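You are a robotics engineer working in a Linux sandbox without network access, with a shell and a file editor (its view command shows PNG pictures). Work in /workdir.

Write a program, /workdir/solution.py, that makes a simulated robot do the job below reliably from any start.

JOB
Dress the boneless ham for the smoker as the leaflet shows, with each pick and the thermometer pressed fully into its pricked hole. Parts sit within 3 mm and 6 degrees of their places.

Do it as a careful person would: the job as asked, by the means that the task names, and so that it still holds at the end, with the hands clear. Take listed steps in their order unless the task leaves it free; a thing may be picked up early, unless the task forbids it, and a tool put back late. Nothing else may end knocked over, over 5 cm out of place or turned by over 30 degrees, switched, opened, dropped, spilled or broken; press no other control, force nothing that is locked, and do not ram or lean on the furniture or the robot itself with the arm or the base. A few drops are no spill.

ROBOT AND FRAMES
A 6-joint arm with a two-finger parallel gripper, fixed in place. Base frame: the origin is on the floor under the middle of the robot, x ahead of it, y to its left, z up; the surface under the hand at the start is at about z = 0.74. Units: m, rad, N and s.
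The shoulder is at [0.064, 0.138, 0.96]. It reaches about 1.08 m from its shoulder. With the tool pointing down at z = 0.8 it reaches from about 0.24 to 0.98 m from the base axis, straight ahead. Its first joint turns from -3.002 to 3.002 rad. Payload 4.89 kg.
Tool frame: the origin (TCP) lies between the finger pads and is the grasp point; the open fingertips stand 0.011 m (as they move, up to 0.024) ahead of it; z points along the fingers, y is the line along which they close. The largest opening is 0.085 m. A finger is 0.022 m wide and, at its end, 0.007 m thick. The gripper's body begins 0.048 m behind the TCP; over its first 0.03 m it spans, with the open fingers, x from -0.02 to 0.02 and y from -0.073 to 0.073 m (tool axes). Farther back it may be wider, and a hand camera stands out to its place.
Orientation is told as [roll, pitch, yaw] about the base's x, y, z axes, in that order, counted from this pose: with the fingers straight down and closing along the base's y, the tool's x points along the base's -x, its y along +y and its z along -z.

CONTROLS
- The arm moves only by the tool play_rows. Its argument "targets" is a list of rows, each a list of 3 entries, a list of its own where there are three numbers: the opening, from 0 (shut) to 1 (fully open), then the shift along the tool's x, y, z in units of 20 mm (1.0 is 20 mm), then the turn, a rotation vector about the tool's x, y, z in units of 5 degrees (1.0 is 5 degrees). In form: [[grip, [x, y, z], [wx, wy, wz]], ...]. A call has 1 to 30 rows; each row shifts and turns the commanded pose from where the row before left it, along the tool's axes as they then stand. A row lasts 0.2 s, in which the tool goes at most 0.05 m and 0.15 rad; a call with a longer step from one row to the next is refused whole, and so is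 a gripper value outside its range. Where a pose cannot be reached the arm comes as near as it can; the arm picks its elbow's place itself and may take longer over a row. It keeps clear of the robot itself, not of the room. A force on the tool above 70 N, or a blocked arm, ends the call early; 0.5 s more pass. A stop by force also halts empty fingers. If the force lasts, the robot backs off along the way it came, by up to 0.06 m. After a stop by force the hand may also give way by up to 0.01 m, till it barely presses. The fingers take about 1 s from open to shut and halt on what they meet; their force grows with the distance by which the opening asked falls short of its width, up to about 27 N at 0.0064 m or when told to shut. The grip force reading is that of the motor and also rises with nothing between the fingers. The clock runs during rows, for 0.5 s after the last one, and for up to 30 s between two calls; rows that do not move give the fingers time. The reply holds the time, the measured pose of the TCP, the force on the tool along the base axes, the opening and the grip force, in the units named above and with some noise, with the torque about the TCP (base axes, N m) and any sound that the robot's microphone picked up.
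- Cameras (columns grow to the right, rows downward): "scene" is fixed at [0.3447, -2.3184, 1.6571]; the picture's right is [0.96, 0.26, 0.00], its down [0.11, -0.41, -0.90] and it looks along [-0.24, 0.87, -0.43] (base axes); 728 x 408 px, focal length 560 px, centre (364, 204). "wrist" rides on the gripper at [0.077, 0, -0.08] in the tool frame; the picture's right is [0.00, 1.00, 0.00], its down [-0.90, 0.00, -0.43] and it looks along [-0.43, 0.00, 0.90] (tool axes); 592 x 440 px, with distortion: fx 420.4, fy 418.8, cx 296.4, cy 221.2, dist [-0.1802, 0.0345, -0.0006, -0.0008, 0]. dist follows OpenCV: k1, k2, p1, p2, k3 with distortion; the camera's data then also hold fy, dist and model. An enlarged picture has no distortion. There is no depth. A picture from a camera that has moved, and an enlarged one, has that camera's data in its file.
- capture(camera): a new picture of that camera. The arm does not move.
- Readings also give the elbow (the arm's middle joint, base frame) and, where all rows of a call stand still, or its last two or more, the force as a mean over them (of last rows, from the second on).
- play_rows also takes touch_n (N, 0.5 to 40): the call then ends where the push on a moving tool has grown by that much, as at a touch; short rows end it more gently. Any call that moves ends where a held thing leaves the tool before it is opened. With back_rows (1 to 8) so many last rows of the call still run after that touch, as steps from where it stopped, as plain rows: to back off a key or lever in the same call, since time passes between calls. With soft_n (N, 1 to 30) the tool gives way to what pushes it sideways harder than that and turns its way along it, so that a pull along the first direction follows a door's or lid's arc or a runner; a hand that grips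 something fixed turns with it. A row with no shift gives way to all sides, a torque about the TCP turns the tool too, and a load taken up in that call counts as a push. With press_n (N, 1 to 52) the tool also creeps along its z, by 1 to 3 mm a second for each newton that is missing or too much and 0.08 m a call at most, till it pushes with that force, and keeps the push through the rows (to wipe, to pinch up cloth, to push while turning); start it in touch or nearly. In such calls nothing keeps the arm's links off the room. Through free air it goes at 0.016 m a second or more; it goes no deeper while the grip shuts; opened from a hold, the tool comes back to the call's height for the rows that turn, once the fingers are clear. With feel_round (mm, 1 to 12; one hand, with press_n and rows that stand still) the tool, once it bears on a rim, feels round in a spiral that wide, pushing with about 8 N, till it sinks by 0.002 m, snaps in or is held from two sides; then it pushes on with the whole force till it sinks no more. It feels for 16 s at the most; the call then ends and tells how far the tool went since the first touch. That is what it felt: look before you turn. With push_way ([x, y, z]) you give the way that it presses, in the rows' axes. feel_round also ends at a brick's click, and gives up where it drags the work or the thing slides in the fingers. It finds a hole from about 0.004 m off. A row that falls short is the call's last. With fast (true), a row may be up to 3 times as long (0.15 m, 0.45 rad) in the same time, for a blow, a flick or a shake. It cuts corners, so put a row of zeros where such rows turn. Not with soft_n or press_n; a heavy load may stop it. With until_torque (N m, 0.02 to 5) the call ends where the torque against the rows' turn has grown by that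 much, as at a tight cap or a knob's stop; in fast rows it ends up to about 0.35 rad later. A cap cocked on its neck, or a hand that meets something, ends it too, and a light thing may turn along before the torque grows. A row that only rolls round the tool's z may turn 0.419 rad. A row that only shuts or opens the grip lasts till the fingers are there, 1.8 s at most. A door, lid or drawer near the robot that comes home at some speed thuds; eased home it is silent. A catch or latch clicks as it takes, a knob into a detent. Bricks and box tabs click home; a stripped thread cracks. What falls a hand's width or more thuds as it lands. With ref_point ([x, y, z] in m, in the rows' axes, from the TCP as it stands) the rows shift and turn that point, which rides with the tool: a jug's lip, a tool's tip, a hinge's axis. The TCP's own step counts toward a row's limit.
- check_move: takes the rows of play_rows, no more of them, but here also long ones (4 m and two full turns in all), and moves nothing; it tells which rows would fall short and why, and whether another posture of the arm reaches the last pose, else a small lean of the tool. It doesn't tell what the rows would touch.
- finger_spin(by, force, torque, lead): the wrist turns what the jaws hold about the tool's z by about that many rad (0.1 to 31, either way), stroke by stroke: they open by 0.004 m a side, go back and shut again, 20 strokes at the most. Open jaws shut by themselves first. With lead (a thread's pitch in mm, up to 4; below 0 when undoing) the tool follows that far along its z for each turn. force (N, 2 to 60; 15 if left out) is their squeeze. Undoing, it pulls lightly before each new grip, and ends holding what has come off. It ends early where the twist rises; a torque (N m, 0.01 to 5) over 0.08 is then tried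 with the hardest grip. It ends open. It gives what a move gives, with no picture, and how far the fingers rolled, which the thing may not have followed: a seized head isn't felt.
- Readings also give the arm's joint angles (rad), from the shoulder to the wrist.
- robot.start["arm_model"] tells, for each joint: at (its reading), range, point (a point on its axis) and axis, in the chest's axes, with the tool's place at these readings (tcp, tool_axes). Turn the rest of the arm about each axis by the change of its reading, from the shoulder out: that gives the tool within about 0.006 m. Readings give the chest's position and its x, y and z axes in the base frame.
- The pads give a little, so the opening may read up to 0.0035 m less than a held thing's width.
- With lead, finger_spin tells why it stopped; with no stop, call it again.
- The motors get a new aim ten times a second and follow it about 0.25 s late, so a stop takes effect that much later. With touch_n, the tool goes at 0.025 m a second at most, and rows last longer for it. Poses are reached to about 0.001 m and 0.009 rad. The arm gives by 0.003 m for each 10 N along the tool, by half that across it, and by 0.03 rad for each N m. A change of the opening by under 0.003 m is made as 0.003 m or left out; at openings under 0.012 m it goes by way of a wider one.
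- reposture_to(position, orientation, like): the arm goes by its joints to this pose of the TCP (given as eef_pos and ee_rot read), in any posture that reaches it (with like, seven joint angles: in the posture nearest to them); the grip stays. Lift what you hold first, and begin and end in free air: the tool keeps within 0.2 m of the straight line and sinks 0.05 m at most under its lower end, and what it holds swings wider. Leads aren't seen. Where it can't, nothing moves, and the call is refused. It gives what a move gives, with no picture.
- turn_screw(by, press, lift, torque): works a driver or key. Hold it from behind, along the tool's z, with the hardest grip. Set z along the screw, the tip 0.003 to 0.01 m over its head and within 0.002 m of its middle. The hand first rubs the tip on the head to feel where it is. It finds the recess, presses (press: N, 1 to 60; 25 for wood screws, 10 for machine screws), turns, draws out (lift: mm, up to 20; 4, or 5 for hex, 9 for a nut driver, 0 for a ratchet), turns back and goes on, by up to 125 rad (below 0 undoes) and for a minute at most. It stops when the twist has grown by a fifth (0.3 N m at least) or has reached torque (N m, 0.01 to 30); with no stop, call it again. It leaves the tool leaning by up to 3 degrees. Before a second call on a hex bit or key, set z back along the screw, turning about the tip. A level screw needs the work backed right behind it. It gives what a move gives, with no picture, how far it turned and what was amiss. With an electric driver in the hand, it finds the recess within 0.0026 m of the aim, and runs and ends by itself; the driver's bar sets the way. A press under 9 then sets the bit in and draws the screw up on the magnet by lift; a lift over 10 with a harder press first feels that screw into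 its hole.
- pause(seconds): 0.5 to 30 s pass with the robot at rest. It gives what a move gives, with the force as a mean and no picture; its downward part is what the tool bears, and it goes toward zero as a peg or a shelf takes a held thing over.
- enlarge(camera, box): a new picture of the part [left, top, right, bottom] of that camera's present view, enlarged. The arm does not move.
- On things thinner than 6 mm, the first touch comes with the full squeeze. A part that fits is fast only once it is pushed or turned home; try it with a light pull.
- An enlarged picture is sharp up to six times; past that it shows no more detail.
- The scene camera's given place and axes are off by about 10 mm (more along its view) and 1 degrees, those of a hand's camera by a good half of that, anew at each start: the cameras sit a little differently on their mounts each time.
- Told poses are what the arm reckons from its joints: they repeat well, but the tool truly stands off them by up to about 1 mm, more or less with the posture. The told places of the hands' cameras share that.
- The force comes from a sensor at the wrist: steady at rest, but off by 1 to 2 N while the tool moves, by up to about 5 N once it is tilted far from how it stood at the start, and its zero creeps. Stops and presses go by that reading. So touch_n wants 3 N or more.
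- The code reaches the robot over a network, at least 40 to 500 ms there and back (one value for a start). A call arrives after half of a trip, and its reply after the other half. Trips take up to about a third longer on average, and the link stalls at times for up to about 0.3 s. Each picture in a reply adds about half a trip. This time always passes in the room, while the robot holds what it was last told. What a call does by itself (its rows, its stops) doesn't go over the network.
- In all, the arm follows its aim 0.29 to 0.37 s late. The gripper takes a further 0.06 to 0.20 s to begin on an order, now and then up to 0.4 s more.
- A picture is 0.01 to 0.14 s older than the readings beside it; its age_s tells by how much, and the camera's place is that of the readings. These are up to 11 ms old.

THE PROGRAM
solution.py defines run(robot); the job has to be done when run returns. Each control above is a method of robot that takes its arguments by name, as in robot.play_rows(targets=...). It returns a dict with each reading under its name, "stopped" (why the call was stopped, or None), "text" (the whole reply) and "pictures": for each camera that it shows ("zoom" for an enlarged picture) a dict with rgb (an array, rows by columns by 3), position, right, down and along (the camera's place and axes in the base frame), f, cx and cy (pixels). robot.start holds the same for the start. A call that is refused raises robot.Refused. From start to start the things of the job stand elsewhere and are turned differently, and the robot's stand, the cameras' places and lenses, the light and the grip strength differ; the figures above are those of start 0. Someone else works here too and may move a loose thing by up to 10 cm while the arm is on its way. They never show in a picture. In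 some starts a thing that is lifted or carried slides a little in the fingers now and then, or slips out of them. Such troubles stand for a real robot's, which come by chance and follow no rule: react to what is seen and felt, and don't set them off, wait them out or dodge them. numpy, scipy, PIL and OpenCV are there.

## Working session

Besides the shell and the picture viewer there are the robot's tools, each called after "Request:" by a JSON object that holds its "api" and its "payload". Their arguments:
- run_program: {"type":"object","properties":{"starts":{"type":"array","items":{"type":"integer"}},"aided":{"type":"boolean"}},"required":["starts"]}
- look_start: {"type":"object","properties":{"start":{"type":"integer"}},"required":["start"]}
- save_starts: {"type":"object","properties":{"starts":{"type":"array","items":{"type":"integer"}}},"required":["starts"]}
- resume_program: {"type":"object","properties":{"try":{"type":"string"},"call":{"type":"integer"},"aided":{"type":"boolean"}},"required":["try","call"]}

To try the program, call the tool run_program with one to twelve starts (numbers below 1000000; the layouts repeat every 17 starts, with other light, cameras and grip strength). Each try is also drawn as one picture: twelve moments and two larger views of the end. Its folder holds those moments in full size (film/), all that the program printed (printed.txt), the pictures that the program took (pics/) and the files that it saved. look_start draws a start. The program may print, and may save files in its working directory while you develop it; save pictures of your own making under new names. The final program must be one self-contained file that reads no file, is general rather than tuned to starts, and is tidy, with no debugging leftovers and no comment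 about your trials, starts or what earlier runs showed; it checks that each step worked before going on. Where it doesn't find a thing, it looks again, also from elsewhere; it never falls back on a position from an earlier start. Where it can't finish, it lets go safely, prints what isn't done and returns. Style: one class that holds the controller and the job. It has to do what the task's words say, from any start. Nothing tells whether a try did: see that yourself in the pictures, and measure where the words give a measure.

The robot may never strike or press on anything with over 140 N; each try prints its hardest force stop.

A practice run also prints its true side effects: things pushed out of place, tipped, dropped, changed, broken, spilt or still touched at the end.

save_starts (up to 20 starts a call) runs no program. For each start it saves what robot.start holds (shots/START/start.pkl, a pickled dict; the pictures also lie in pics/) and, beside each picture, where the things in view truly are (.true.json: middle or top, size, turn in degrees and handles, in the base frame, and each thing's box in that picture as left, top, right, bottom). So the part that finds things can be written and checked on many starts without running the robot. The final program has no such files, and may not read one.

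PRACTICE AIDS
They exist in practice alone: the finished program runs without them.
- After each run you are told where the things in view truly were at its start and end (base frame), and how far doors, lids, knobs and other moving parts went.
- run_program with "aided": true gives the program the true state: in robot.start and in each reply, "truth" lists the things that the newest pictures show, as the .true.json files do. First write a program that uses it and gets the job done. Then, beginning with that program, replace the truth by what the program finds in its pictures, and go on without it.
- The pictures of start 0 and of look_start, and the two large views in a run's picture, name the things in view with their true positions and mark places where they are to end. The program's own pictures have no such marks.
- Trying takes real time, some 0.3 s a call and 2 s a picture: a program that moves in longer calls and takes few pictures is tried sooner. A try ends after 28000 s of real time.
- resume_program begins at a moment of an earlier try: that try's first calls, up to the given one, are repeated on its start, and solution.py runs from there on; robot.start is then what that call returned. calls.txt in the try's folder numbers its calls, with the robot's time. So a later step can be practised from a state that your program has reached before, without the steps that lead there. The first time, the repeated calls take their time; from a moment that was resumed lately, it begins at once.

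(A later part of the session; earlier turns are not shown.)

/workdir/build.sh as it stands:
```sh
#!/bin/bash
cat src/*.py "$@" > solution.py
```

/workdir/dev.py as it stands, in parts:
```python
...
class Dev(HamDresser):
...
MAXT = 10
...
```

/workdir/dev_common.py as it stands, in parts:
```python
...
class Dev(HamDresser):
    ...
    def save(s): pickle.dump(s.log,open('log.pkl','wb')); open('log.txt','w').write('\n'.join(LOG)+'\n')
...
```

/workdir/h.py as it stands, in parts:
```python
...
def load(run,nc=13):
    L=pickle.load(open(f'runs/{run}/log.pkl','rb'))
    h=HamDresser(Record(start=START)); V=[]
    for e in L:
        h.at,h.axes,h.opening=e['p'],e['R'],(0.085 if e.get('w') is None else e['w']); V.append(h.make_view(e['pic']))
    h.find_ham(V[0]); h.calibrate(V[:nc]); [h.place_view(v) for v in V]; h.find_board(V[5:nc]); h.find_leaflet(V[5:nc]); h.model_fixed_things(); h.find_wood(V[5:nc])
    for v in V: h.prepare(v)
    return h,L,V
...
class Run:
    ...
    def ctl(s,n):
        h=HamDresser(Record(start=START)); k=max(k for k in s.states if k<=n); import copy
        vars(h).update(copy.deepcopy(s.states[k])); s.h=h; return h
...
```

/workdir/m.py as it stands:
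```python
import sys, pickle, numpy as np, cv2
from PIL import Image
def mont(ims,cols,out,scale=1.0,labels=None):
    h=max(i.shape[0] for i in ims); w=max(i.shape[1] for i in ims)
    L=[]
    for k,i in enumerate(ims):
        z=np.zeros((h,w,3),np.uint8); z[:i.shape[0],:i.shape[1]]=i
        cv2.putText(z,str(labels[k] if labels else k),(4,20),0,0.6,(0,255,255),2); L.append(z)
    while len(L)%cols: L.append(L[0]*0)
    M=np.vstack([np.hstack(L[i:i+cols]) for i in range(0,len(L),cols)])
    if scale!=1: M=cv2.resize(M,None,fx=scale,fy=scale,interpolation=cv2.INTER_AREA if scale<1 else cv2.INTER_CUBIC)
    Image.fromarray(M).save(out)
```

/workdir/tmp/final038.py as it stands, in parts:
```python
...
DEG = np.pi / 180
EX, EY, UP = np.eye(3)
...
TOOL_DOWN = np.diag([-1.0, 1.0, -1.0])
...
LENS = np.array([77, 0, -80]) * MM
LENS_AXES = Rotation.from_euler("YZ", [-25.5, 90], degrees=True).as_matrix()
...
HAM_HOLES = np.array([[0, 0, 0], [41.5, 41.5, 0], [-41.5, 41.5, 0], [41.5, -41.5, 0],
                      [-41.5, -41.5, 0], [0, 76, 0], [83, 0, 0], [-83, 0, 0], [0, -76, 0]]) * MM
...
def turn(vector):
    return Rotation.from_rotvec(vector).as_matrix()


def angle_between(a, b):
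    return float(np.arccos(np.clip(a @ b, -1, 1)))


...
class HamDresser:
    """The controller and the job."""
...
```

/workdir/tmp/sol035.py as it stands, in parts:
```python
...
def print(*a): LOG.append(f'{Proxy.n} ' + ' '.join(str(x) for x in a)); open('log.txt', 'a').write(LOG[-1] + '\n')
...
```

View /workdir/runs/038_start35/film.png

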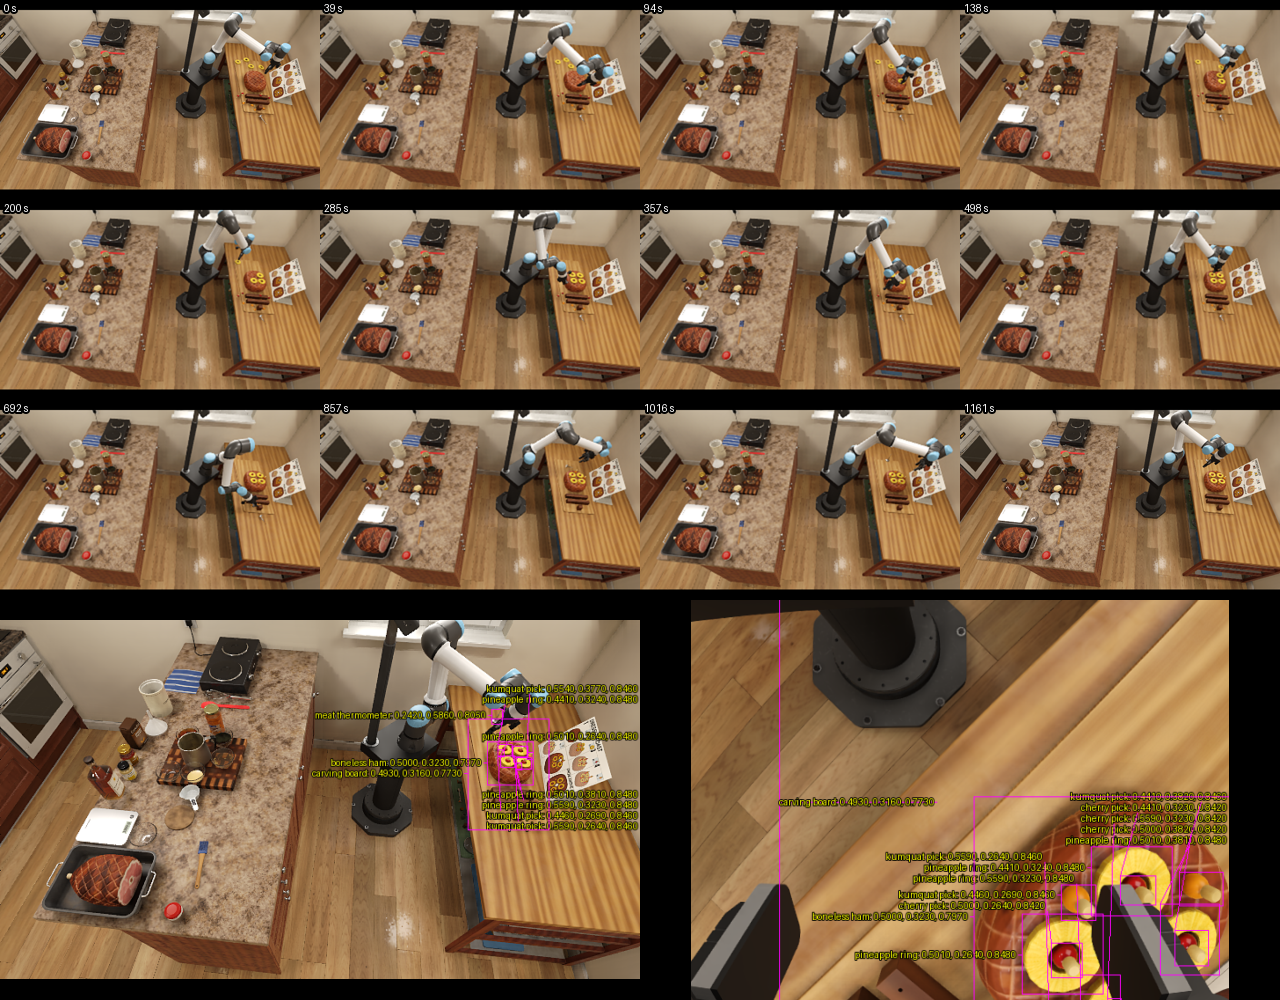

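```bash
cd /workdir; ls runs/038_start42 runs/038_start42/pics | head -20; ls runs/038_start42/pics/*.png | wc -l; python -c "
import json,glob
f=sorted(glob.glob('runs/038_start42/pics/*wrist.json'))[30]; print(f, json.load(open(f)))"; cat runs/038_start42/printed.txt | head -20; sed -n '95,200p' runs/038_start42/calls.txt | awk '{printf "%s:%s:%s ",$1,$2,substr($4,1,2)}'
```

```text
runs/038_start42:
calls.txt
film
film.png
pics
printed.txt
solution.py

runs/038_start42/pics:
000_scene.json
000_scene.png
000_wrist.json
000_wrist.png
002_wrist.json
002_wrist.png
005_wrist.json
005_wrist.png
007_wrist.json
007_wrist.png
010_wrist.json
136
runs/038_start42/pics/091_wrist.json {'position': [0.4087, 0.5791, 0.9546], 'right': [-0.6161, -0.734, 0.2855], 'down': [-0.5677, 0.6652, 0.4849], 'along': [-0.5459, 0.1366, -0.8267], 'f': 420.4, 'cx': 296.4, 'cy': 221.2, 'fy': 418.8, 'dist': [-0.1802, 0.0345, -0.0006, -0.0008, 0], 'model': 'radial', 'age_s': 0.024}
Trying again: the cherry slipped out of the fingers.
Trying again: stopped in row 4: the held thing left the tool; the commanded pose is now the measured one.
Trying again: the cherry slipped out of the fingers.
Trying again: the cherry slipped out of the fingers.
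Trying again: the cherry slipped out of the fingers.
Trying again: stopped in row 4: the held thing left the tool; the commanded pose is now the measured one.
Trying again: the jaws missed the cherry.
Trying again: stopped in row 3: the held thing left the tool; the commanded pose is now the measured one.
Not done (too many tries have failed). Still to be placed: 4 x cherry, 4 x kumquat, 1 x thermometer.
The hand could not withdraw: the cherry slipped out of the fingers.
95:236.0:pl 96:236.3:ca 97:240.4:pl 98:242.6:pl 99:245.5:pl 100:249.7:pl 101:250.1:ca 102:253.7:pl 103:254.0:ca 104:256.9:pl 105:258.6:pl 106:260.1:pl 107:263.0:pl 108:263.4:ca 109:267.6:pl 110:267.9:ca 111:271.4:pl 112:271.7:ca 113:277.6:pl 114:278.0:ca 115:282.6:pl 116:283.1:ca 117:288.4:pl 118:288.6:ca 119:300.1:pl 120:300.4:ca 121:304.5:pl 122:306.1:pl 123:309.1:pl 124:314.0:pl 125:318.7:pl 126:321.3:pl 127:322.6:pa 128:325.1:pl 129:330.3:pl 130:330.5:ca 131:335.0:pl 132:335.4:ca 133:339.3:pl 134:339.7:ca 135:342.2:pl 136:342.5:ca 137:345.4:pl 138:345.7:ca 139:348.3:pl 140:348.6:ca 141:351.7:pl 142:352.1:ca 143:354.8:pl 144:355.1:ca 145:374.3:pl 146:374.7:ca 147:377.7:pl 148:378.0:ca 149:381.8:pl 150:382.0:ca 151:389.2:pl 152:389.5:ca 153:393.4:pl 154:395.1:pl 155:398.0:pl 156:403.2:pl 157:407.9:pl 158:410.3:pl 159:416.3:pl 160:416.7:ca 161:419.8:pl 162:420.2:ca 163:422.6:pl 164:425.2:pl 165:426.4:pl 166:427.5:pl 167:428.9:pa 168:431.4:pl 169:435.5:pl 170:435.8:ca 171:439.8:pl 172:440.1:ca 173:444.2:pl 174:444.5:ca 175:447.0:pl 176:447.2:ca 177:450.3:pl 178:450.6:ca 179:453.4:pl 180:453.8:ca 181:456.8:pl 182:457.1:ca 183:459.7:pl 184:460.1:ca 185:477.5:pl 186:477.9:ca 187:485.0:pl 188:485.4:ca 189:489.0:pl 190:489.4:ca 191:497.4:pl 192:497.7:ca 193:501.8:pl 194:503.5:pl 195:506.4:pl 196:512.1:pl 197:516.8:pl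 198:519.3:pl 199:520.6:pa 200:523.1:pl 
```

```bash
cd /workdir; cat > mm.py <<'E'
import sys,glob,numpy as np
from PIL import Image,ImageDraw
run=sys.argv[1]; ns=[int(x) for x in sys.argv[2].split(',')]; cols=int(sys.argv[3]) if len(sys.argv)>3 else 4
W=1300//cols; Hh=W*440//592
fs={int(f.split('/')[-1].split('_')[0]):f for f in glob.glob(f'runs/{run}/pics/*_wrist.png')}
out=Image.new('RGB',(W*cols,Hh*((len(ns)+cols-1)//cols)))
for i,n in enumerate(ns):
    k=min(fs,key=lambda k:abs(k-n)); im=Image.open(fs[k]).convert('RGB').resize((W,Hh),Image.LANCZOS); ImageDraw.Draw(im).text((3,3),str(k),fill=(0,255,255)); out.paste(im,(i%cols*W,i//cols*Hh))
out.save('tmp/a.png')
E
ls runs/038_start42/pics/*wrist.png | sed 's/.*\///; s/_.*//' | sort -n | tr '\n' ' '; echo; ls runs/038_start35/pics/*wrist.png | sed 's/.*\///; s/_.*//' | sort -n | tail -n 85| tr '\n' ' '; sed -n '355,400p' runs/038_start35/calls.txt | awk '{printf "%s:%s:%s ",$1,$2,substr($4,1,2)}'
```

```text
000 002 005 007 010 013 015 018 020 023 025 028 030 033 035 038 040 043 046 053 055 062 064 067 069 072 078 081 087 089 091 094 096 102 105 110 113 115 117 120 126 128 134 136 138 141 143 145 148 159 161 164 166 168 170 172 174 177 179 181 183 193 195 203 206 208 210 212 214 216 218 221 223 225 227 238 241 243 245 247 249 251 253 256 258 260 262 273 275 277 279 281 284 286 288 290 292 295 297 308 310 312 314 316 318 320 322 325 327 329 331 339 342 344 346 348 350 352 354 357 359 361 363 371 373 376 378 380 382 384 386 388 390 392 395 
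318 322 325 333 335 337 339 348 350 354 357 365 367 369 371 380 382 386 389 396 399 401 403 405 407 417 419 421 423 432 434 436 439 441 443 445 447 451 453 455 457 459 461 463 465 470 472 474 476 478 480 482 484 488 490 493 495 497 499 501 503 507 509 511 513 515 517 519 522 526 528 530 532 534 536 538 540 545 547 549 551 553 555 557 559 355:824.4:pl 356:824.5:ca 357:830.3:pl 358:830.4:ca 359:834.1:pl 360:836.3:pl 361:839.0:pl 362:847.3:pl 363:850.2:pl 364:851.7:pl 365:854.4:pl 366:857.3:pl 367:857.4:ca 368:860.2:pl 369:860.2:ca 370:863.9:pl 371:864.0:ca 372:871.4:pl 373:871.4:ca 374:875.1:pl 375:877.3:pl 376:880.0:pl 377:883.1:pl 378:885.0:pl 379:886.1:pa 380:888.4:pl 381:893.8:pl 382:893.9:ca 383:897.2:pl 384:897.3:ca 385:901.1:pl 386:901.2:ca 387:903.4:pl 388:903.4:ca 389:906.6:pl 390:906.7:ca 391:909.1:pl 392:909.2:ca 393:911.7:pl 394:911.8:ca 395:914.1:pl 396:914.2:ca 397:924.5:pa 398:926.9:pl 399:930.0:pl 400:930.1:ca 
```

```bash
cd /workdir; python mm.py 038_start35 407,417,419,421,423,432,434,436,439,453,455,470 4; cp tmp/a.png tmp/b.png; python mm.py 038_start42 113,115,117,120,126,128,134,136,141,143,145,148,159,161,177,179,181,183,193,195 5
```

```text
(no output)
```

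View /workdir/tmp/b.png

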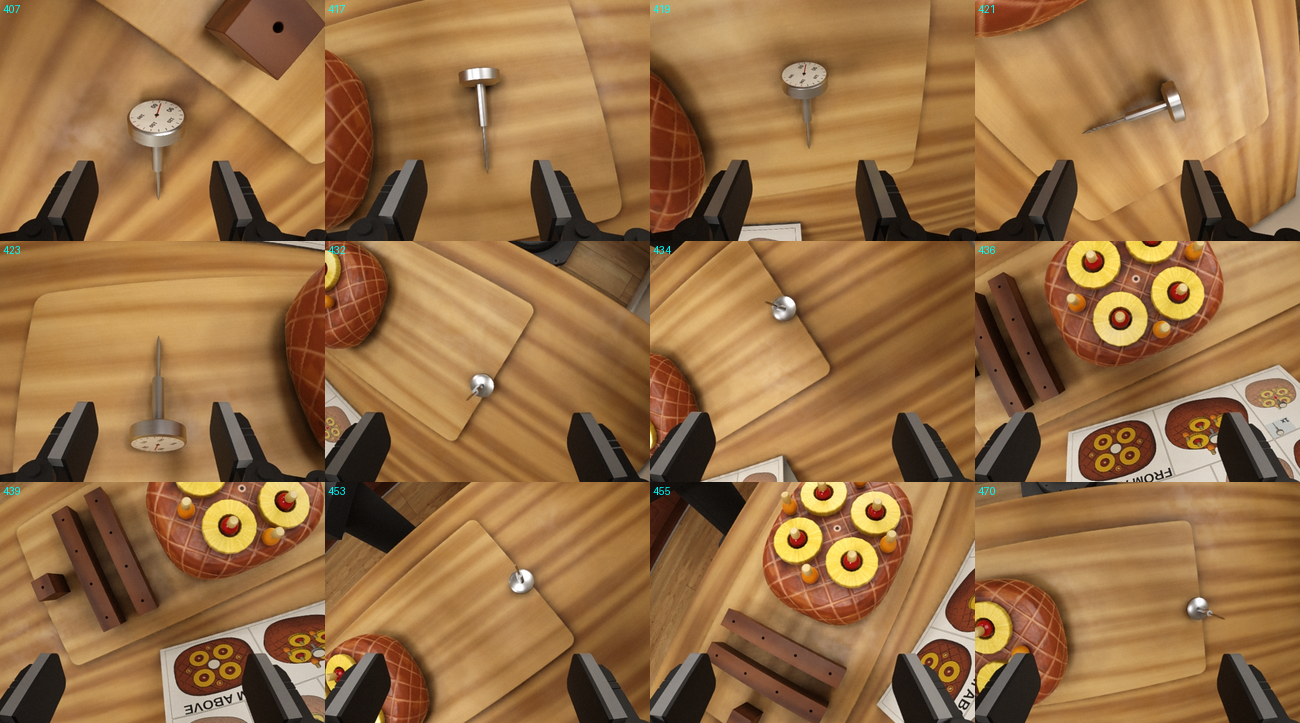

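View /workdir/tmp/a.png

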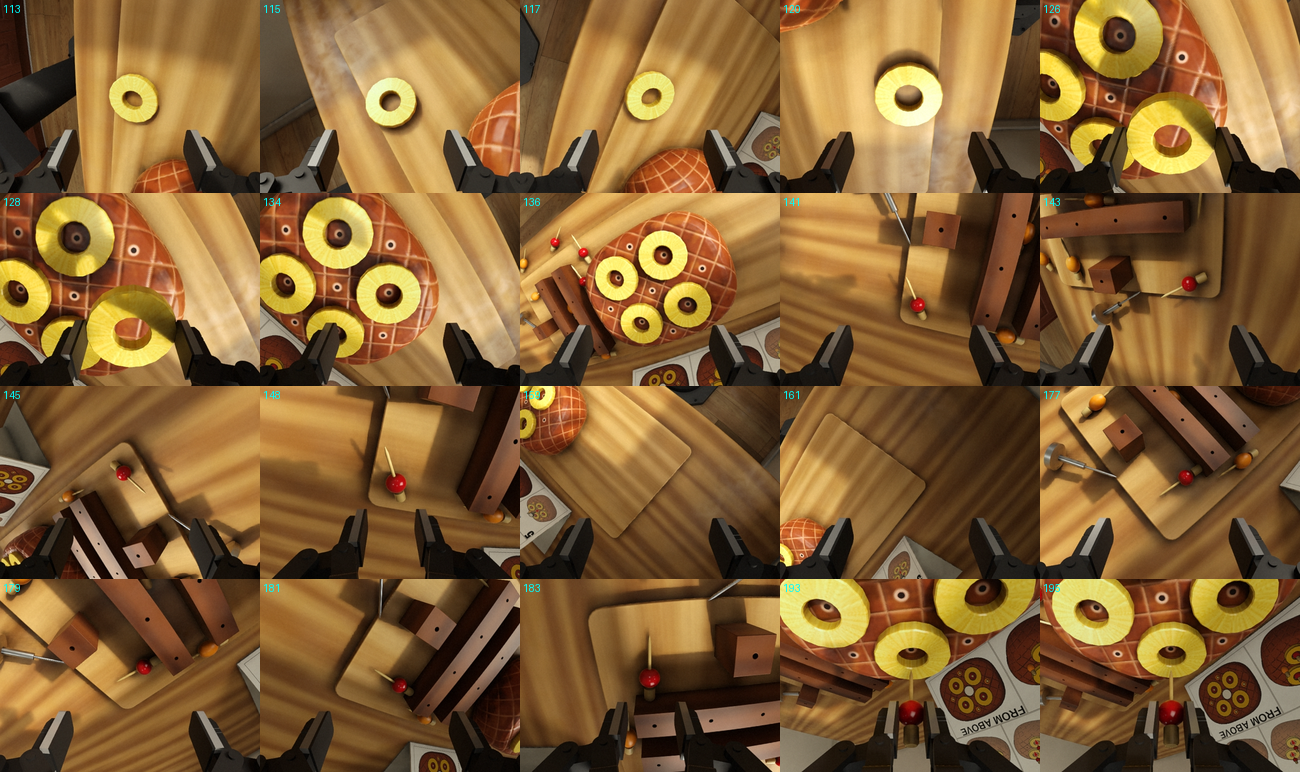

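```bash
cd /workdir; python mm.py 038_start42 195,221,223,227,256,258,262,290,292,297,325,327,331,339,357,359,363,371,388,395 5;  sed -n '200,354p' runs/038_start42/calls.txt | grep -v capture | awk '{printf "%s:%.0f:%s ",$1,$2,substr($4,1,2)}'
```

```text
200:523:pl 201:527:pl 203:530:pl 205:535:pl 207:539:pl 209:542:pl 211:547:pl 213:550:pl 215:554:pl 217:576:pl 219:580:pl 221:584:pl 223:593:pl 225:597:pl 226:598:pl 227:601:pl 228:607:pl 229:611:pl 230:613:pl 231:614:pa 232:617:pl 233:622:pl 235:627:pl 237:631:pl 239:634:pl 241:637:pl 243:640:pl 245:644:pl 247:647:pl 249:664:pl 251:669:pl 253:676:pl 255:686:pl 257:691:pl 258:693:pl 259:696:pl 260:701:pl 261:705:pl 262:707:pl 263:708:pa 264:711:pl 265:715:pl 267:720:pl 269:724:pl 271:730:pl 273:733:pl 275:737:pl 277:741:pl 279:744:pl 281:767:pl 283:772:pl 285:776:pl 287:788:pl 289:792:pl 290:794:pl 291:795:pl 292:796:pl 293:798:pa 294:800:pl 295:806:pl 297:810:pl 299:815:pl 301:817:pl 303:820:pl 305:825:pl 307:828:pl 309:831:pl 311:853:pl 313:857:pl 315:863:pl 317:872:pl 319:877:pl 320:879:pl 321:880:pl 322:883:pl 323:884:pa 324:887:pl 325:892:pl 327:897:pl 329:901:pl 331:904:pl 333:908:pl 335:911:pl 337:914:pl 339:917:pl 341:938:pl 343:943:pl 345:946:pl 347:958:pl 349:962:pl 350:964:pl 351:965:pl 352:966:pl 353:973:pl 354:975:pl 
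```

View /workdir/tmp/a.png

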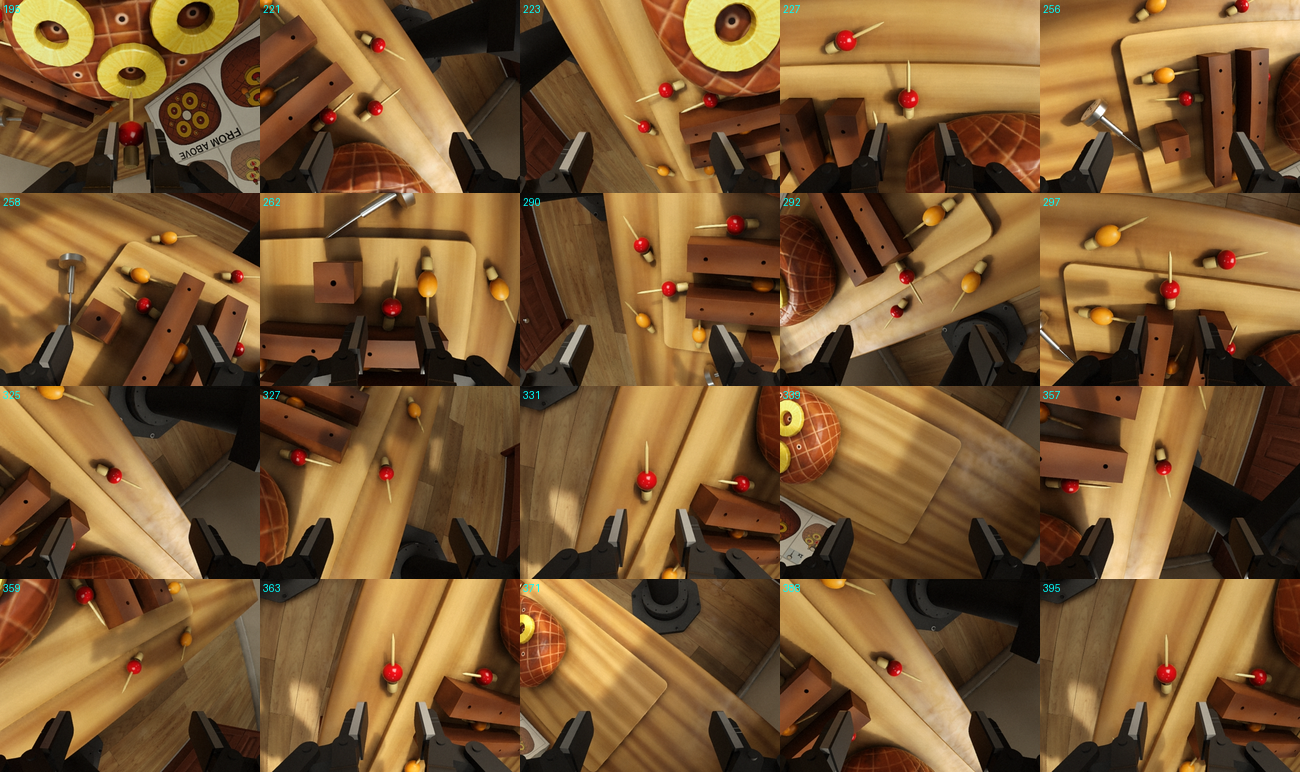

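```bash
cd /workdir; export OMP_NUM_THREADS=1; cat > x42.py <<'E'
Dev.skip=('kumquat','thermometer'); MAXT=3
_read=HamDresser.read
def read(s,r):
    _read(s,r)
    if getattr(s,'held',None): print(f'    w {s.opening*1000:.1f} asked {s.asked*1000:.1f} f {s.squeeze:.1f}', (s.stopped or '')[:40])
Dev.read=read
E
./build.sh dev.py x42.py
```

```text
(no output)
```

Request:
{"api": "resume_program", "payload": {"try": "038_start42", "call": 112, "aided": true}}

```text
start 42: the program ran to its end; ended at 754 s after 185 calls; force stops 0; side effects: none; picture: runs/039_start42/film.png
truly, at the start (base frame, m): pineapple ring middle [0.284, 0.61, 0.758], turned -45.0 degrees; pineapple ring middle [0.218, 0.707, 0.758], turned -33.0 degrees; pineapple ring middle [0.159, 0.482, 0.758], turned -64.0 degrees; pineapple ring middle [0.077, 0.627, 0.758], turned -81.0 degrees; cherry pick middle [0.39, 0.166, 0.752], turned 68.0 degrees; kumquat pick middle [0.549, 0.132, 0.764], turned 41.0 degrees; kumquat pick middle [0.476, 0.065, 0.752], turned -111.0 degrees; kumquat pick middle [0.636, 0.351, 0.762], turned -144.0 degrees; meat thermometer middle [0.66, 0.122, 0.757], turned 9.0 degrees
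truly, at the end (base frame, m): pineapple ring middle [0.394, 0.37, 0.848], turned -68.0 degrees; pineapple ring middle [0.394, 0.487, 0.848], turned -85.0 degrees; pineapple ring middle [0.336, 0.429, 0.848], turned -100.0 degrees; pineapple ring middle [0.453, 0.43, 0.848], turned -126.0 degrees; cherry pick middle [0.39, 0.166, 0.752], turned 68.0 degrees; cherry pick middle [0.453, 0.429, 0.842], turned 118.0 degrees; cherry pick middle [0.454, 0.258, 0.764], turned 139.0 degrees; cherry pick middle [0.709, 0.24, 0.764], turned 162.0 degrees; kumquat pick middle [0.549, 0.132, 0.764], turned 41.0 degrees; kumquat pick middle [0.532, 0.24, 0.764], turned 119.0 degrees; kumquat pick middle [0.476, 0.065, 0.752], turned -111.0 degrees; kumquat pick middle [0.636, 0.351, 0.762], turned -144.0 degrees; meat thermometer middle [0.66, 0.122, 0.757], turned 9.0 degrees; boneless ham middle [0.394, 0.429, 0.797], turned -45.0 degrees; carving board middle [0.387, 0.422, 0.773], turned -45.0 degrees; ham garnish leaflet middle [0.57, 0.648, 0.873], turned -43.0 degrees
truly, parts that move: brown carton front bottom flap turns from 90 (shut) to 0 (open) degrees: 0 at the start, 0 to 0 on the way, 0 at the end
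```

```bash
cd /workdir; cut -c1-150 runs/039_start42/log.txt | sed -n '10,200p' | grep -v "File\|\^\^\|self\.\|try:"| head -90; cat t35.py | head -30
```

```text
50 examine ring m0.72 M2.36 err [-1.1  0.3  5.5] dtilt 1 tilt 0 moved [ 0.  -0.1 -0.4]
54 inspect 4 -> 4 r0.74[-0.1  0.2  0.4] r0.73[ 0.  -0.1  0. ] r0.69[-0.1 -0.   0.2] r0.71[-0.2 -0.   0.2]
54 == advance cherry [1, 2, 3, 4] t=412
60 examine cherry m0.56 M1.76 err [-0.7  0.   6.7] dtilt -0 tilt 101 moved [ 0.2 -0.5  1. ]
60 take cherry cost 1.2 P w 22 open 36 lean 101 ay 0.00 tilt 0 
63   feel 6.0 True [-0.8 -1.3 -0.9] F [-1.2  0.2 -0.3]
64   grips  17.3>20.5:6.3
65     w 20.5 asked 17.3 f 6.5 
65   last look 0.53 held w 20.5 asked 17.3 f 6.5
65 pivot
66     w 20.5 asked 17.3 f 6.6 
67   stop: stopped in row 19: the held thing left the tool; the commanded pose is now the measured on F [-0.5  0.5  0.1]
67     w 17.2 asked 17.3 f 0.0 stopped in row 19: the held thing left t
68     w 17.2 asked 17.3 f 0.0 
68 Trying again: the cherry slipped out of the fingers.
86 survey ['ch2.1', 'ch2.1', 'ch2.0', 'ch1.9', 'ku1.9', 'ku1.8', 'ku1.7', 'ku1.2', 'th1.7']
86 == advance cherry [1, 2, 3, 4] t=493
92 examine cherry m0.64 M2.13 err [-1.1 -0.2  5.4] dtilt -0 tilt 69 moved [-0.3 -0.9 -0.6]
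92 take cherry cost 1.4 P w 22 open 36 lean 69 ay 0.00 tilt 0 
95   feel 6.0 True [-1.  -0.8 -0.4] F [-0.5  0.2  0.6]
96   grips  17.3>20.8:7.8
97     w 20.5 asked 17.3 f 7.1 
97   last look 0.59 held w 20.5 asked 17.3 f 7.1
97 pivot
98     w 20.5 asked 17.3 f 7.2 
99     w 19.5 asked 17.3 f 4.9 
100     w 19.5 asked 17.3 f 5.4 
101     w 19.5 asked 17.3 f 5.4 
102 measure m 0.38 lean 34 dat [0.  0.5 2.6] dtip [2.7 1.1 1. ] err [0.7 0.1 5.3] dtilt 2 tilt 2
103     w 19.5 asked 17.3 f 5.2 
104 measure m 0.40 lean 34 dat [-0.   0.   0.9] dtip [-0.3 -0.1  1. ] err [0.9 1.3 4.7] dtilt -2 tilt 2
105     w 19.5 asked 17.3 f 5.0 
106     w 19.5 asked 17.3 f 4.3 stopped in row 9: the force on the tool 
106   feel 3.5 False [-0.6 -0.9  2. ] F [0.5 0.9 0.5]
107     w 19.5 asked 17.3 f 5.0 
108     w 19.5 asked 17.3 f 4.9 
109 measure m 0.40 lean 32 dat [0.2 0.  0.3] dtip [-1.  -0.2  1.1] err [1.3 1.3 4.2] dtilt 1 tilt 1
110     w 19.5 asked 17.3 f 5.0 
111     w 19.5 asked 17.3 f 5.2 stopped in row 10: the force on the tool
111   feel 3.5 False [-0.6  0.4  1.7] F [0.3 0.9 2.1]
112     w 19.5 asked 17.3 f 4.9 
113     w 19.5 asked 17.3 f 4.7 
114 measure m 0.43 lean 34 dat [-0.  -0.  -0.1] dtip [ 1.6 -0.2 -1.2] err [1.3 0.6 4.3] dtilt 1 tilt 2
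115     w 19.5 asked 17.3 f 5.1 
116     w 19.5 asked 17.3 f 5.1 
116   feel 3.5 True [-0.4  0.6  0.4] F [-0.1  0.8 -0.2]
117     w 19.5 asked 17.3 f 4.9 
117   feel 5.0 True [-0.5  0.3 -0. ] F [0.  0.9 0.8]
118 measure m 0.30 lean 41 dat [-0.3  0.  -0.4] dtip [ 3.9  0.  -3.6] err [0.3 0.  4.9] dtilt 6 tilt 1
119     w 30.7 asked 30.5 f 0.0 
120     w 30.7 asked 30.5 f 0.1 
122 released m0.47 off [0.6 0.3 0.4] letgo [-2.6 -1.  18. ] err [0.3 0.6 5.2] dtilt 1 tilt 0
122 press proud 0.4
126   !! heard: snap
126   feel 17.0 False [ 0.8 -0.1  7.8] F [-1.7 -0.7  0.5]
127 Trying again: the cherry did not go home.
145 survey ['ch2.1', 'ch2.0', 'ch1.9', 'ch1.6', 'ku2.0', 'ku1.9', 'ku1.7', 'ku1.4', 'th1.8']
145 == advance cherry [1, 2, 3, 4] t=635
151 examine cherry m0.62 M1.76 err [-1.3  0.1  4.9] dtilt 0 tilt 0 moved [ 1.8 -0.6 -0. ]
151 press proud -0.9
155   feel 17.0 False [-0.9 -0.9  7.8] F [-1.4 -1.2  1.6]
156 Trying again: the cherry did not go home.
174 survey ['ch2.0', 'ch2.0', 'ch1.6', 'ch1.5', 'ku1.9', 'ku1.8', 'ku1.8', 'ku1.5', 'th1.8']
174 == advance cherry [1, 2, 3, 4] t=712
180 examine cherry m0.57 M1.68 err [-1.1  0.2  5.1] dtilt 0 tilt 0 moved [ 0.8 -0.6  0. ]
180 press proud -0.7
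184   feel 17.0 False [-1.3  0.3  8. ] F [-1.1 -0.5  1. ]
185 Trying again: the cherry did not go home.
185 Traceback (most recent call last):
    STEPS[:] = mine + rest; s.n_mine = len(mine); HamDresser.do_steps(s)
    if s.troubles > MAXT: raise Abort()
<run_path>.Abort

185 end t=754 real 959 cpu 138 mem 386
import re,glob,sys,numpy as np
np.set_printoptions(precision=1,suppress=True,linewidth=200)
vec=lambda s:[float(x) for x in s.split()]
for run in sys.argv[1:]:
    D={}; G={}; PV=[]; miss=0; n=0
    for f in glob.glob(f'/workdir/runs/{run}_start*/log.txt'):
        kind=None; m=None; piv=False
        for l in open(f):
            w=l.split()
            if len(w)<2: continue
            if w[1]=='take': kind=w[2]; wid=w[7]; m=None
            if w[1]=='grips':
                a,o,F=map(float,re.split('[>:]',w[-1])); G.setdefault(kind+wid,[]).append([o-a,F])
            if w[1]=='measure': m=vec(re.search(r'dat \[([^\]]*)',l).group(1))
            if w[1]=='released' and kind=='ring' and m: D.setdefault('ring',[]).append(m+vec(re.search(r'off \[([^\]]*)',l).group(1))[:2])
            if w[1]=='feel' and w[2]=='3.5': n+=1; miss+=w[3]=='False'
    v=np.array(D['ring']); print(run,'ring dat mean',v[:,:3].mean(0),'sd',v[:,:3].std(0),'off',np.percentile(np.hypot(v[:,3],v[:,4]),[50,90,100]),'corr',np.corrcoef(abs(v[:,1]),np.hypot(v[:,3],v[:,4]))[0,1].round(2),'hole misses',miss,'/',n)
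    for k,g in sorted(G.items()): g=np.array(g); print('  ',k,len(g),'short',np.percentile(g[:,0],[0,5,50,100]),'F',np.percentile(g[:,1],[0,50,100]))
```

```bash
cd /workdir; head -3 runs/039_start42/log.txt | cut -c1-200; grep -h "table" runs/03[5-9]_start*/log.txt | awk '{printf "%s ",$NF}'; echo; cat > t41.py <<'E'
from h import *
r=Run('039_start42'); h=r.ctl(40); print(h.mount*1000,h.told_shift*1000,h.ham.at*1000, Rotation.from_matrix(LENS_AXES.T@h.lens_axes).as_rotvec()*1000)
print(((h.holes-h.ham.at)@turn(UP*h.ham.yaw)-HAM_HOLES)*1000)
import glob
for d in sorted(glob.glob('runs/035_start*'))+['runs/036_start29']:
    g=Run(d[5:]).ctl(40); print(d,g.mount*1000,g.told_shift*1000,round(g.table*1000,1))
E
python t41.py
```

```text
26 board q 1.83
26 found ['ri2.5', 'ri2.5', 'ri2.4', 'ri2.3', 'ch2.1', 'ch2.1', 'ch2.1', 'ch2.0', 'ku2.0', 'ku1.8', 'ku1.7', 'ku1.5', 'th1.8'] table 745.7
26 == advance ring [1, 2, 3, 4] t=319
739.4 739.9 739.8 740.2 739.8 740.5 739.8 740.0 740.0 740.6 740.2 740.2 745.7 
[ -1.2  -1.7 -19.3   3.1   3.5  -1.2] [-0.6  1.7 -5.8] [393.1 429.2 847.7] [ 0.7  1.6 -0.8]
[[ 0.1  0.1 -0. ]
 [-0.1 -0.1  0. ]
 [ 0.1 -0.1  0.1]
 [-0.2  0.1 -0. ]
 [-0.2 -0.  -0. ]
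 [ 0.  -0.2  0. ]
 [ 0.   0.1 -0.1]
 [ 0.2  0.   0. ]
 [ 0.1  0.1 -0. ]]
runs/035_start14 [ -0.2  -2.9  -7.7  -3.9 -10.3 -11.1] [-1.1 -0.1 -0.2] 739.4
runs/035_start17 [-6.4 -2.2  1.7  9.7  5.   0.7] [ 1.5 -0.7 -0.2] 739.9
runs/035_start19 [ 2.1 -8.1 -1.2 -8.7  8.7 -8. ] [ 1.4  1.1 -0.1] 739.8
runs/035_start20 [-0.4 -0.6  5.4  2.3  7.1  2.2] [ 0.1  1.5 -0. ] 740.2
runs/035_start22 [ 1.2  4.8  0.3 -7.2 -0.2  2.6] [-1.  -0.9 -0.1] 739.8
runs/035_start24 [-0.8 -0.8 -0.5  3.4  2.4  1.2] [-1.1  0.2 -0.1] 740.5
runs/035_start26 [ 4.3 -3.9 -5.5  2.1  9.9 -6.5] [ 1.5  0.9 -0.1] 739.8
runs/035_start29 [  3.3  -3.5  -2.4   1.    2.6 -12.9] [-0.8  1.4 -0.2] 740.0
runs/035_start30 [ 3.9 -0.4  6.6  0.8  4.2  1.2] [ 0.6 -0.9 -0.1] 740.0
runs/035_start33 [-0.7 -3.9  5.2  4.3 -5.9 -2.4] [ 0.4 -1.2 -0.1] 740.6
runs/036_start29 [  3.3  -3.3  -2.5   1.1   2.3 -13.4] [-0.8  1.4 -0.1] 740.2
```

```bash
cd /workdir; cat > t41.py <<'E'
from h import *
r=Run('039_start42')
for n,e in list(r.pics.items())[:20]:
    d=np.array(e['pic']['position'])-e['p']; print(n,'base',(d-e['R']@LENS)*1000,'tool',d@e['R']*1000, 'tilt %.0f'%(angle_between(e['R'][:,2],-UP)/DEG))
import glob,json
for d in sorted(glob.glob('shots/*'),key=lambda s:int(s[6:]))[:22]:
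    s=pickle.load(open(d+'/start.pkl','rb')); R=Rotation.from_euler("xyz", s["ee_rot"]).as_matrix() @ TOOL_DOWN
    print(d,(np.array(s['pictures']['wrist']['position'])-s['eef_pos'])@R*1000,s['pictures']['wrist']['f'],end='; ')
E
python t41.py; cat runs/038_start42/pics/000_wrist.json
```

```text
2 base [-1.   1.5 -6.1] tool [ 74.7   1.8 -74.4] tilt 26
4 base [-1.6  0.8 -5.9] tool [ 74.4   1.8 -74.7] tilt 33
6 base [-1.3  3.1 -5.9] tool [ 73.   -0.1 -74.6] tilt 8
8 base [ 0.6  0.7 -5.6] tool [ 76.2   0.  -74.4] tilt 13
10 base [ 1.7  3.8 -4.4] tool [ 74.4   1.5 -74.7] tilt 14
12 base [-0.2  1.8 -5.9] tool [ 73.3   1.  -75.2] tilt 22
14 base [-0.7  0.5 -5.8] tool [ 75.1   1.1 -74.5] tilt 26
16 base [-1.3  1.9 -6. ] tool [ 74.3   1.7 -74.4] tilt 31
18 base [-1.4  0.8 -5.7] tool [ 75.4   1.2 -74.4] tilt 30
20 base [-0.7  1.7 -6.3] tool [ 75.5   0.8 -73.7] tilt 28
22 base [-0.8  2.1 -5.8] tool [ 75.3   1.5 -74.2] tilt 28
24 base [-0.1  1.6 -5.8] tool [ 75.    1.2 -74.4] tilt 22
26 base [-0.8  2.4 -6. ] tool [ 74.7   1.5 -74.1] tilt 24
28 base [ 0.8  2.8 -5.6] tool [ 74.4   1.4 -74.5] tilt 5
30 base [ 0.  -1.8 -5.2] tool [ 76.    0.6 -74.6] tilt 21
32 base [-4.   0.4 -5. ] tool [ 75.1  -1.2 -74. ] tilt 25
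34 base [-4.3  0.5 -5. ] tool [ 75.1  -1.5 -73.9] tilt 25
36 base [ 1.7 -0.9 -4.9] tool [ 76.    0.1 -74.8] tilt 13
38 base [ 0.1  4.7 -4.8] tool [ 73.6   1.5 -74.4] tilt 13
40 base [ 1.3  1.  -5.4] tool [ 74.7   1.7 -75.2] tilt 16
shots/0 [ 75.7   0.6 -79.8] 420.4; shots/1 [ 76.1   1.2 -79.9] 420.4; shots/2 [ 77.2  -1.6 -80.1] 420.4; shots/3 [ 75.5   0.2 -80. ] 420.4; shots/4 [ 76.7  -1.3 -79.9] 420.4; shots/5 [ 77.1   1.1 -79.8] 420.4; shots/6 [ 75.4  -1.  -79.8] 420.4; shots/7 [ 77.6  -0.9 -80. ] 420.4; shots/8 [ 76.5   1.4 -79.7] 420.4; shots/9 [ 76.1  -0.5 -79.8] 420.4; shots/10 [ 75.5  -0.8 -80. ] 420.4; shots/11 [ 75.7   0.9 -79.8] 420.4; shots/12 [ 78.7   0.  -80. ] 420.4; shots/13 [ 76.4  -0.9 -79.7] 420.4; shots/14 [ 78.   -0.1 -79.9] 420.4; shots/15 [ 75.3   0.7 -79.9] 420.4; shots/16 [ 75.8  -0.4 -80.1] 420.4; {"position": [-0.0178, 0.4992, 1.2025], "right": [-0.0014, 1.0, 0.0014], "down": [0.9031, 0.0007, 0.4297], "along": [0.4297, 0.002, -0.9031], "f": 420.4, "cx": 296.4, "cy": 221.2, "fy": 418.8, "dist": [-0.1802, 0.0345, -0.0006, -0.0008, 0], "model": "radial", "age_s": 0.041}
```

```bash
cd /workdir; cat > t41.py <<'E'
from h import *
import glob
np.set_printoptions(precision=2)
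for d in ['runs/039_start42']+sorted(glob.glob('runs/035_start*')):
    r=Run(d[5:]); E=list(r.pics.values())
    out=[]
    for S in (E[:13],E):
        A=np.vstack([np.c_[np.eye(3)[:,:2],e['R']] for e in S]); b=np.concatenate([np.array(e['pic']['position'])-e['p'] for e in S])
        x=np.linalg.lstsq(A,b,rcond=None)[0]; out+=[x*1000,round(np.std(A@x-b)*1000,2)]
    la=Rotation.from_matrix([e['R'].T@Rotation.from_matrix(np.array([e['pic'][k] for k in("right","down","along")]).T).as_matrix() for e in E]).mean()
    print(d[5:],*out,(la*Rotation.from_matrix(LENS_AXES).inv()).as_rotvec()*1000)
E
python t41.py
```

```text
039_start42 [ -0.77   1.39  74.46  -0.02 -74.64] 0.18 [ -0.81   1.36  74.47   0.04 -74.64] 0.16 [-1.08  0.51 -1.17]
035_start14 [ -1.02  -0.21  76.96   0.15 -79.86] 0.18 [ -1.14  -0.09  76.94   0.03 -79.89] 0.17 [ 0.49  1.03 -0.23]
035_start17 [  1.4   -0.62  76.87  -0.13 -79.89] 0.14 [  1.47  -0.71  76.91  -0.05 -79.89] 0.16 [0.69 1.26 0.46]
035_start19 [  1.31   0.98  76.84   0.12 -79.92] 0.13 [  1.38   1.11  76.94   0.01 -79.86] 0.16 [-0.31  0.47  0.45]
035_start20 [  0.12   1.47  77.    -0.   -79.98] 0.15 [  0.04   1.49  76.95   0.01 -79.91] 0.16 [ 0.72  0.91 -1.66]
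035_start22 [ -1.08  -0.78  76.93  -0.1  -79.93] 0.13 [ -1.04  -0.84  76.96  -0.01 -79.9 ] 0.15 [ 0.03  0.34 -1.14]
035_start24 [ -1.08   0.21  76.94  -0.11 -79.86] 0.16 [ -1.12   0.17  76.94   0.02 -79.89] 0.16 [-0.73  0.04 -0.74]
035_start26 [  1.43   0.94  76.87  -0.05 -80.  ] 0.17 [  1.47   0.87  76.93  -0.   -79.92] 0.17 [ 0.63  0.49 -0.04]
035_start29 [ -0.84   1.42  76.83  -0.01 -79.86] 0.19 [ -0.72   1.37  76.94   0.03 -79.9 ] 0.17 [ 0.93 -0.63  0.01]
035_start30 [  0.51  -0.89  76.85  -0.05 -79.9 ] 0.16 [  0.63  -0.96  76.92  -0.01 -79.9 ] 0.18 [-0.18 -0.11 -1.37]
035_start33 [  0.34  -1.23  76.95  -0.03 -79.9 ] 0.15 [  0.3   -1.24  76.92  -0.01 -79.91] 0.16 [-0.81  0.13 -0.1 ]
```

Request:
{"api": "save_starts", "payload": {"starts": [34,35,36,37,38,39,40,41,42,43]}}

```text
shots/34: start.pkl, pics/000_scene.true.json, pics/000_wrist.true.json
shots/35: start.pkl, pics/000_scene.true.json, pics/000_wrist.true.json
shots/36: start.pkl, pics/000_scene.true.json, pics/000_wrist.true.json
shots/37: start.pkl, pics/000_scene.true.json, pics/000_wrist.true.json
shots/38: start.pkl, pics/000_scene.true.json, pics/000_wrist.true.json
shots/39: start.pkl, pics/000_scene.true.json, pics/000_wrist.true.json
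shots/40: start.pkl, pics/000_scene.true.json, pics/000_wrist.true.json
shots/41: start.pkl, pics/000_scene.true.json, pics/000_wrist.true.json
shots/42: start.pkl, pics/000_scene.true.json, pics/000_wrist.true.json
shots/43: start.pkl, pics/000_scene.true.json, pics/000_wrist.true.json
```

```bash
cd /workdir; cat > t42.py <<'E'
from h import *
for k in range(34,44):
    s=pickle.load(open(f'shots/{k}/start.pkl','rb')); R=Rotation.from_euler("xyz", s["ee_rot"]).as_matrix() @ TOOL_DOWN
    print(k,(np.array(s['pictures']['wrist']['position'])-s['eef_pos'])@R*1000,s['pictures']['wrist']['f'],s['eef_pos'])
ims=[pickle.load(open(f'shots/{k}/start.pkl','rb'))['pictures']['wrist']['rgb'][220:] for k in (42,41)]
Image.fromarray(np.hstack(ims)).save('tmp/a.png')
E
python t42.py
```

```text
34 [ 76.2   1.4 -79.9] 420.4 [0.4525, 0.2021, 1.086]
35 [ 76.4  -0.7 -79.9] 420.4 [0.555, 0.2834, 1.0319]
36 [ 77.9  -1.5 -80. ] 420.4 [0.4436, 0.4101, 1.0431]
37 [ 76.4  -0.9 -79.8] 420.4 [0.639, -0.0156, 1.0817]
38 [ 76.8  -1.1 -80.1] 420.4 [0.5203, 0.1219, 1.1033]
39 [ 77.    1.8 -79.6] 420.4 [0.4675, 0.3671, 1.0992]
40 [ 77.8  -0.8 -79.8] 420.4 [0.3761, 0.5129, 1.0525]
41 [ 78.2  -0.7 -79.8] 420.4 [0.5054, 0.2128, 1.0383]
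42 [ 75.4   1.4 -74.7] 420.4 [0.0576, 0.4978, 1.1278]
43 [ 75.6  -0.1 -79.9] 420.4 [0.4413, -0.1075, 1.0578]
```

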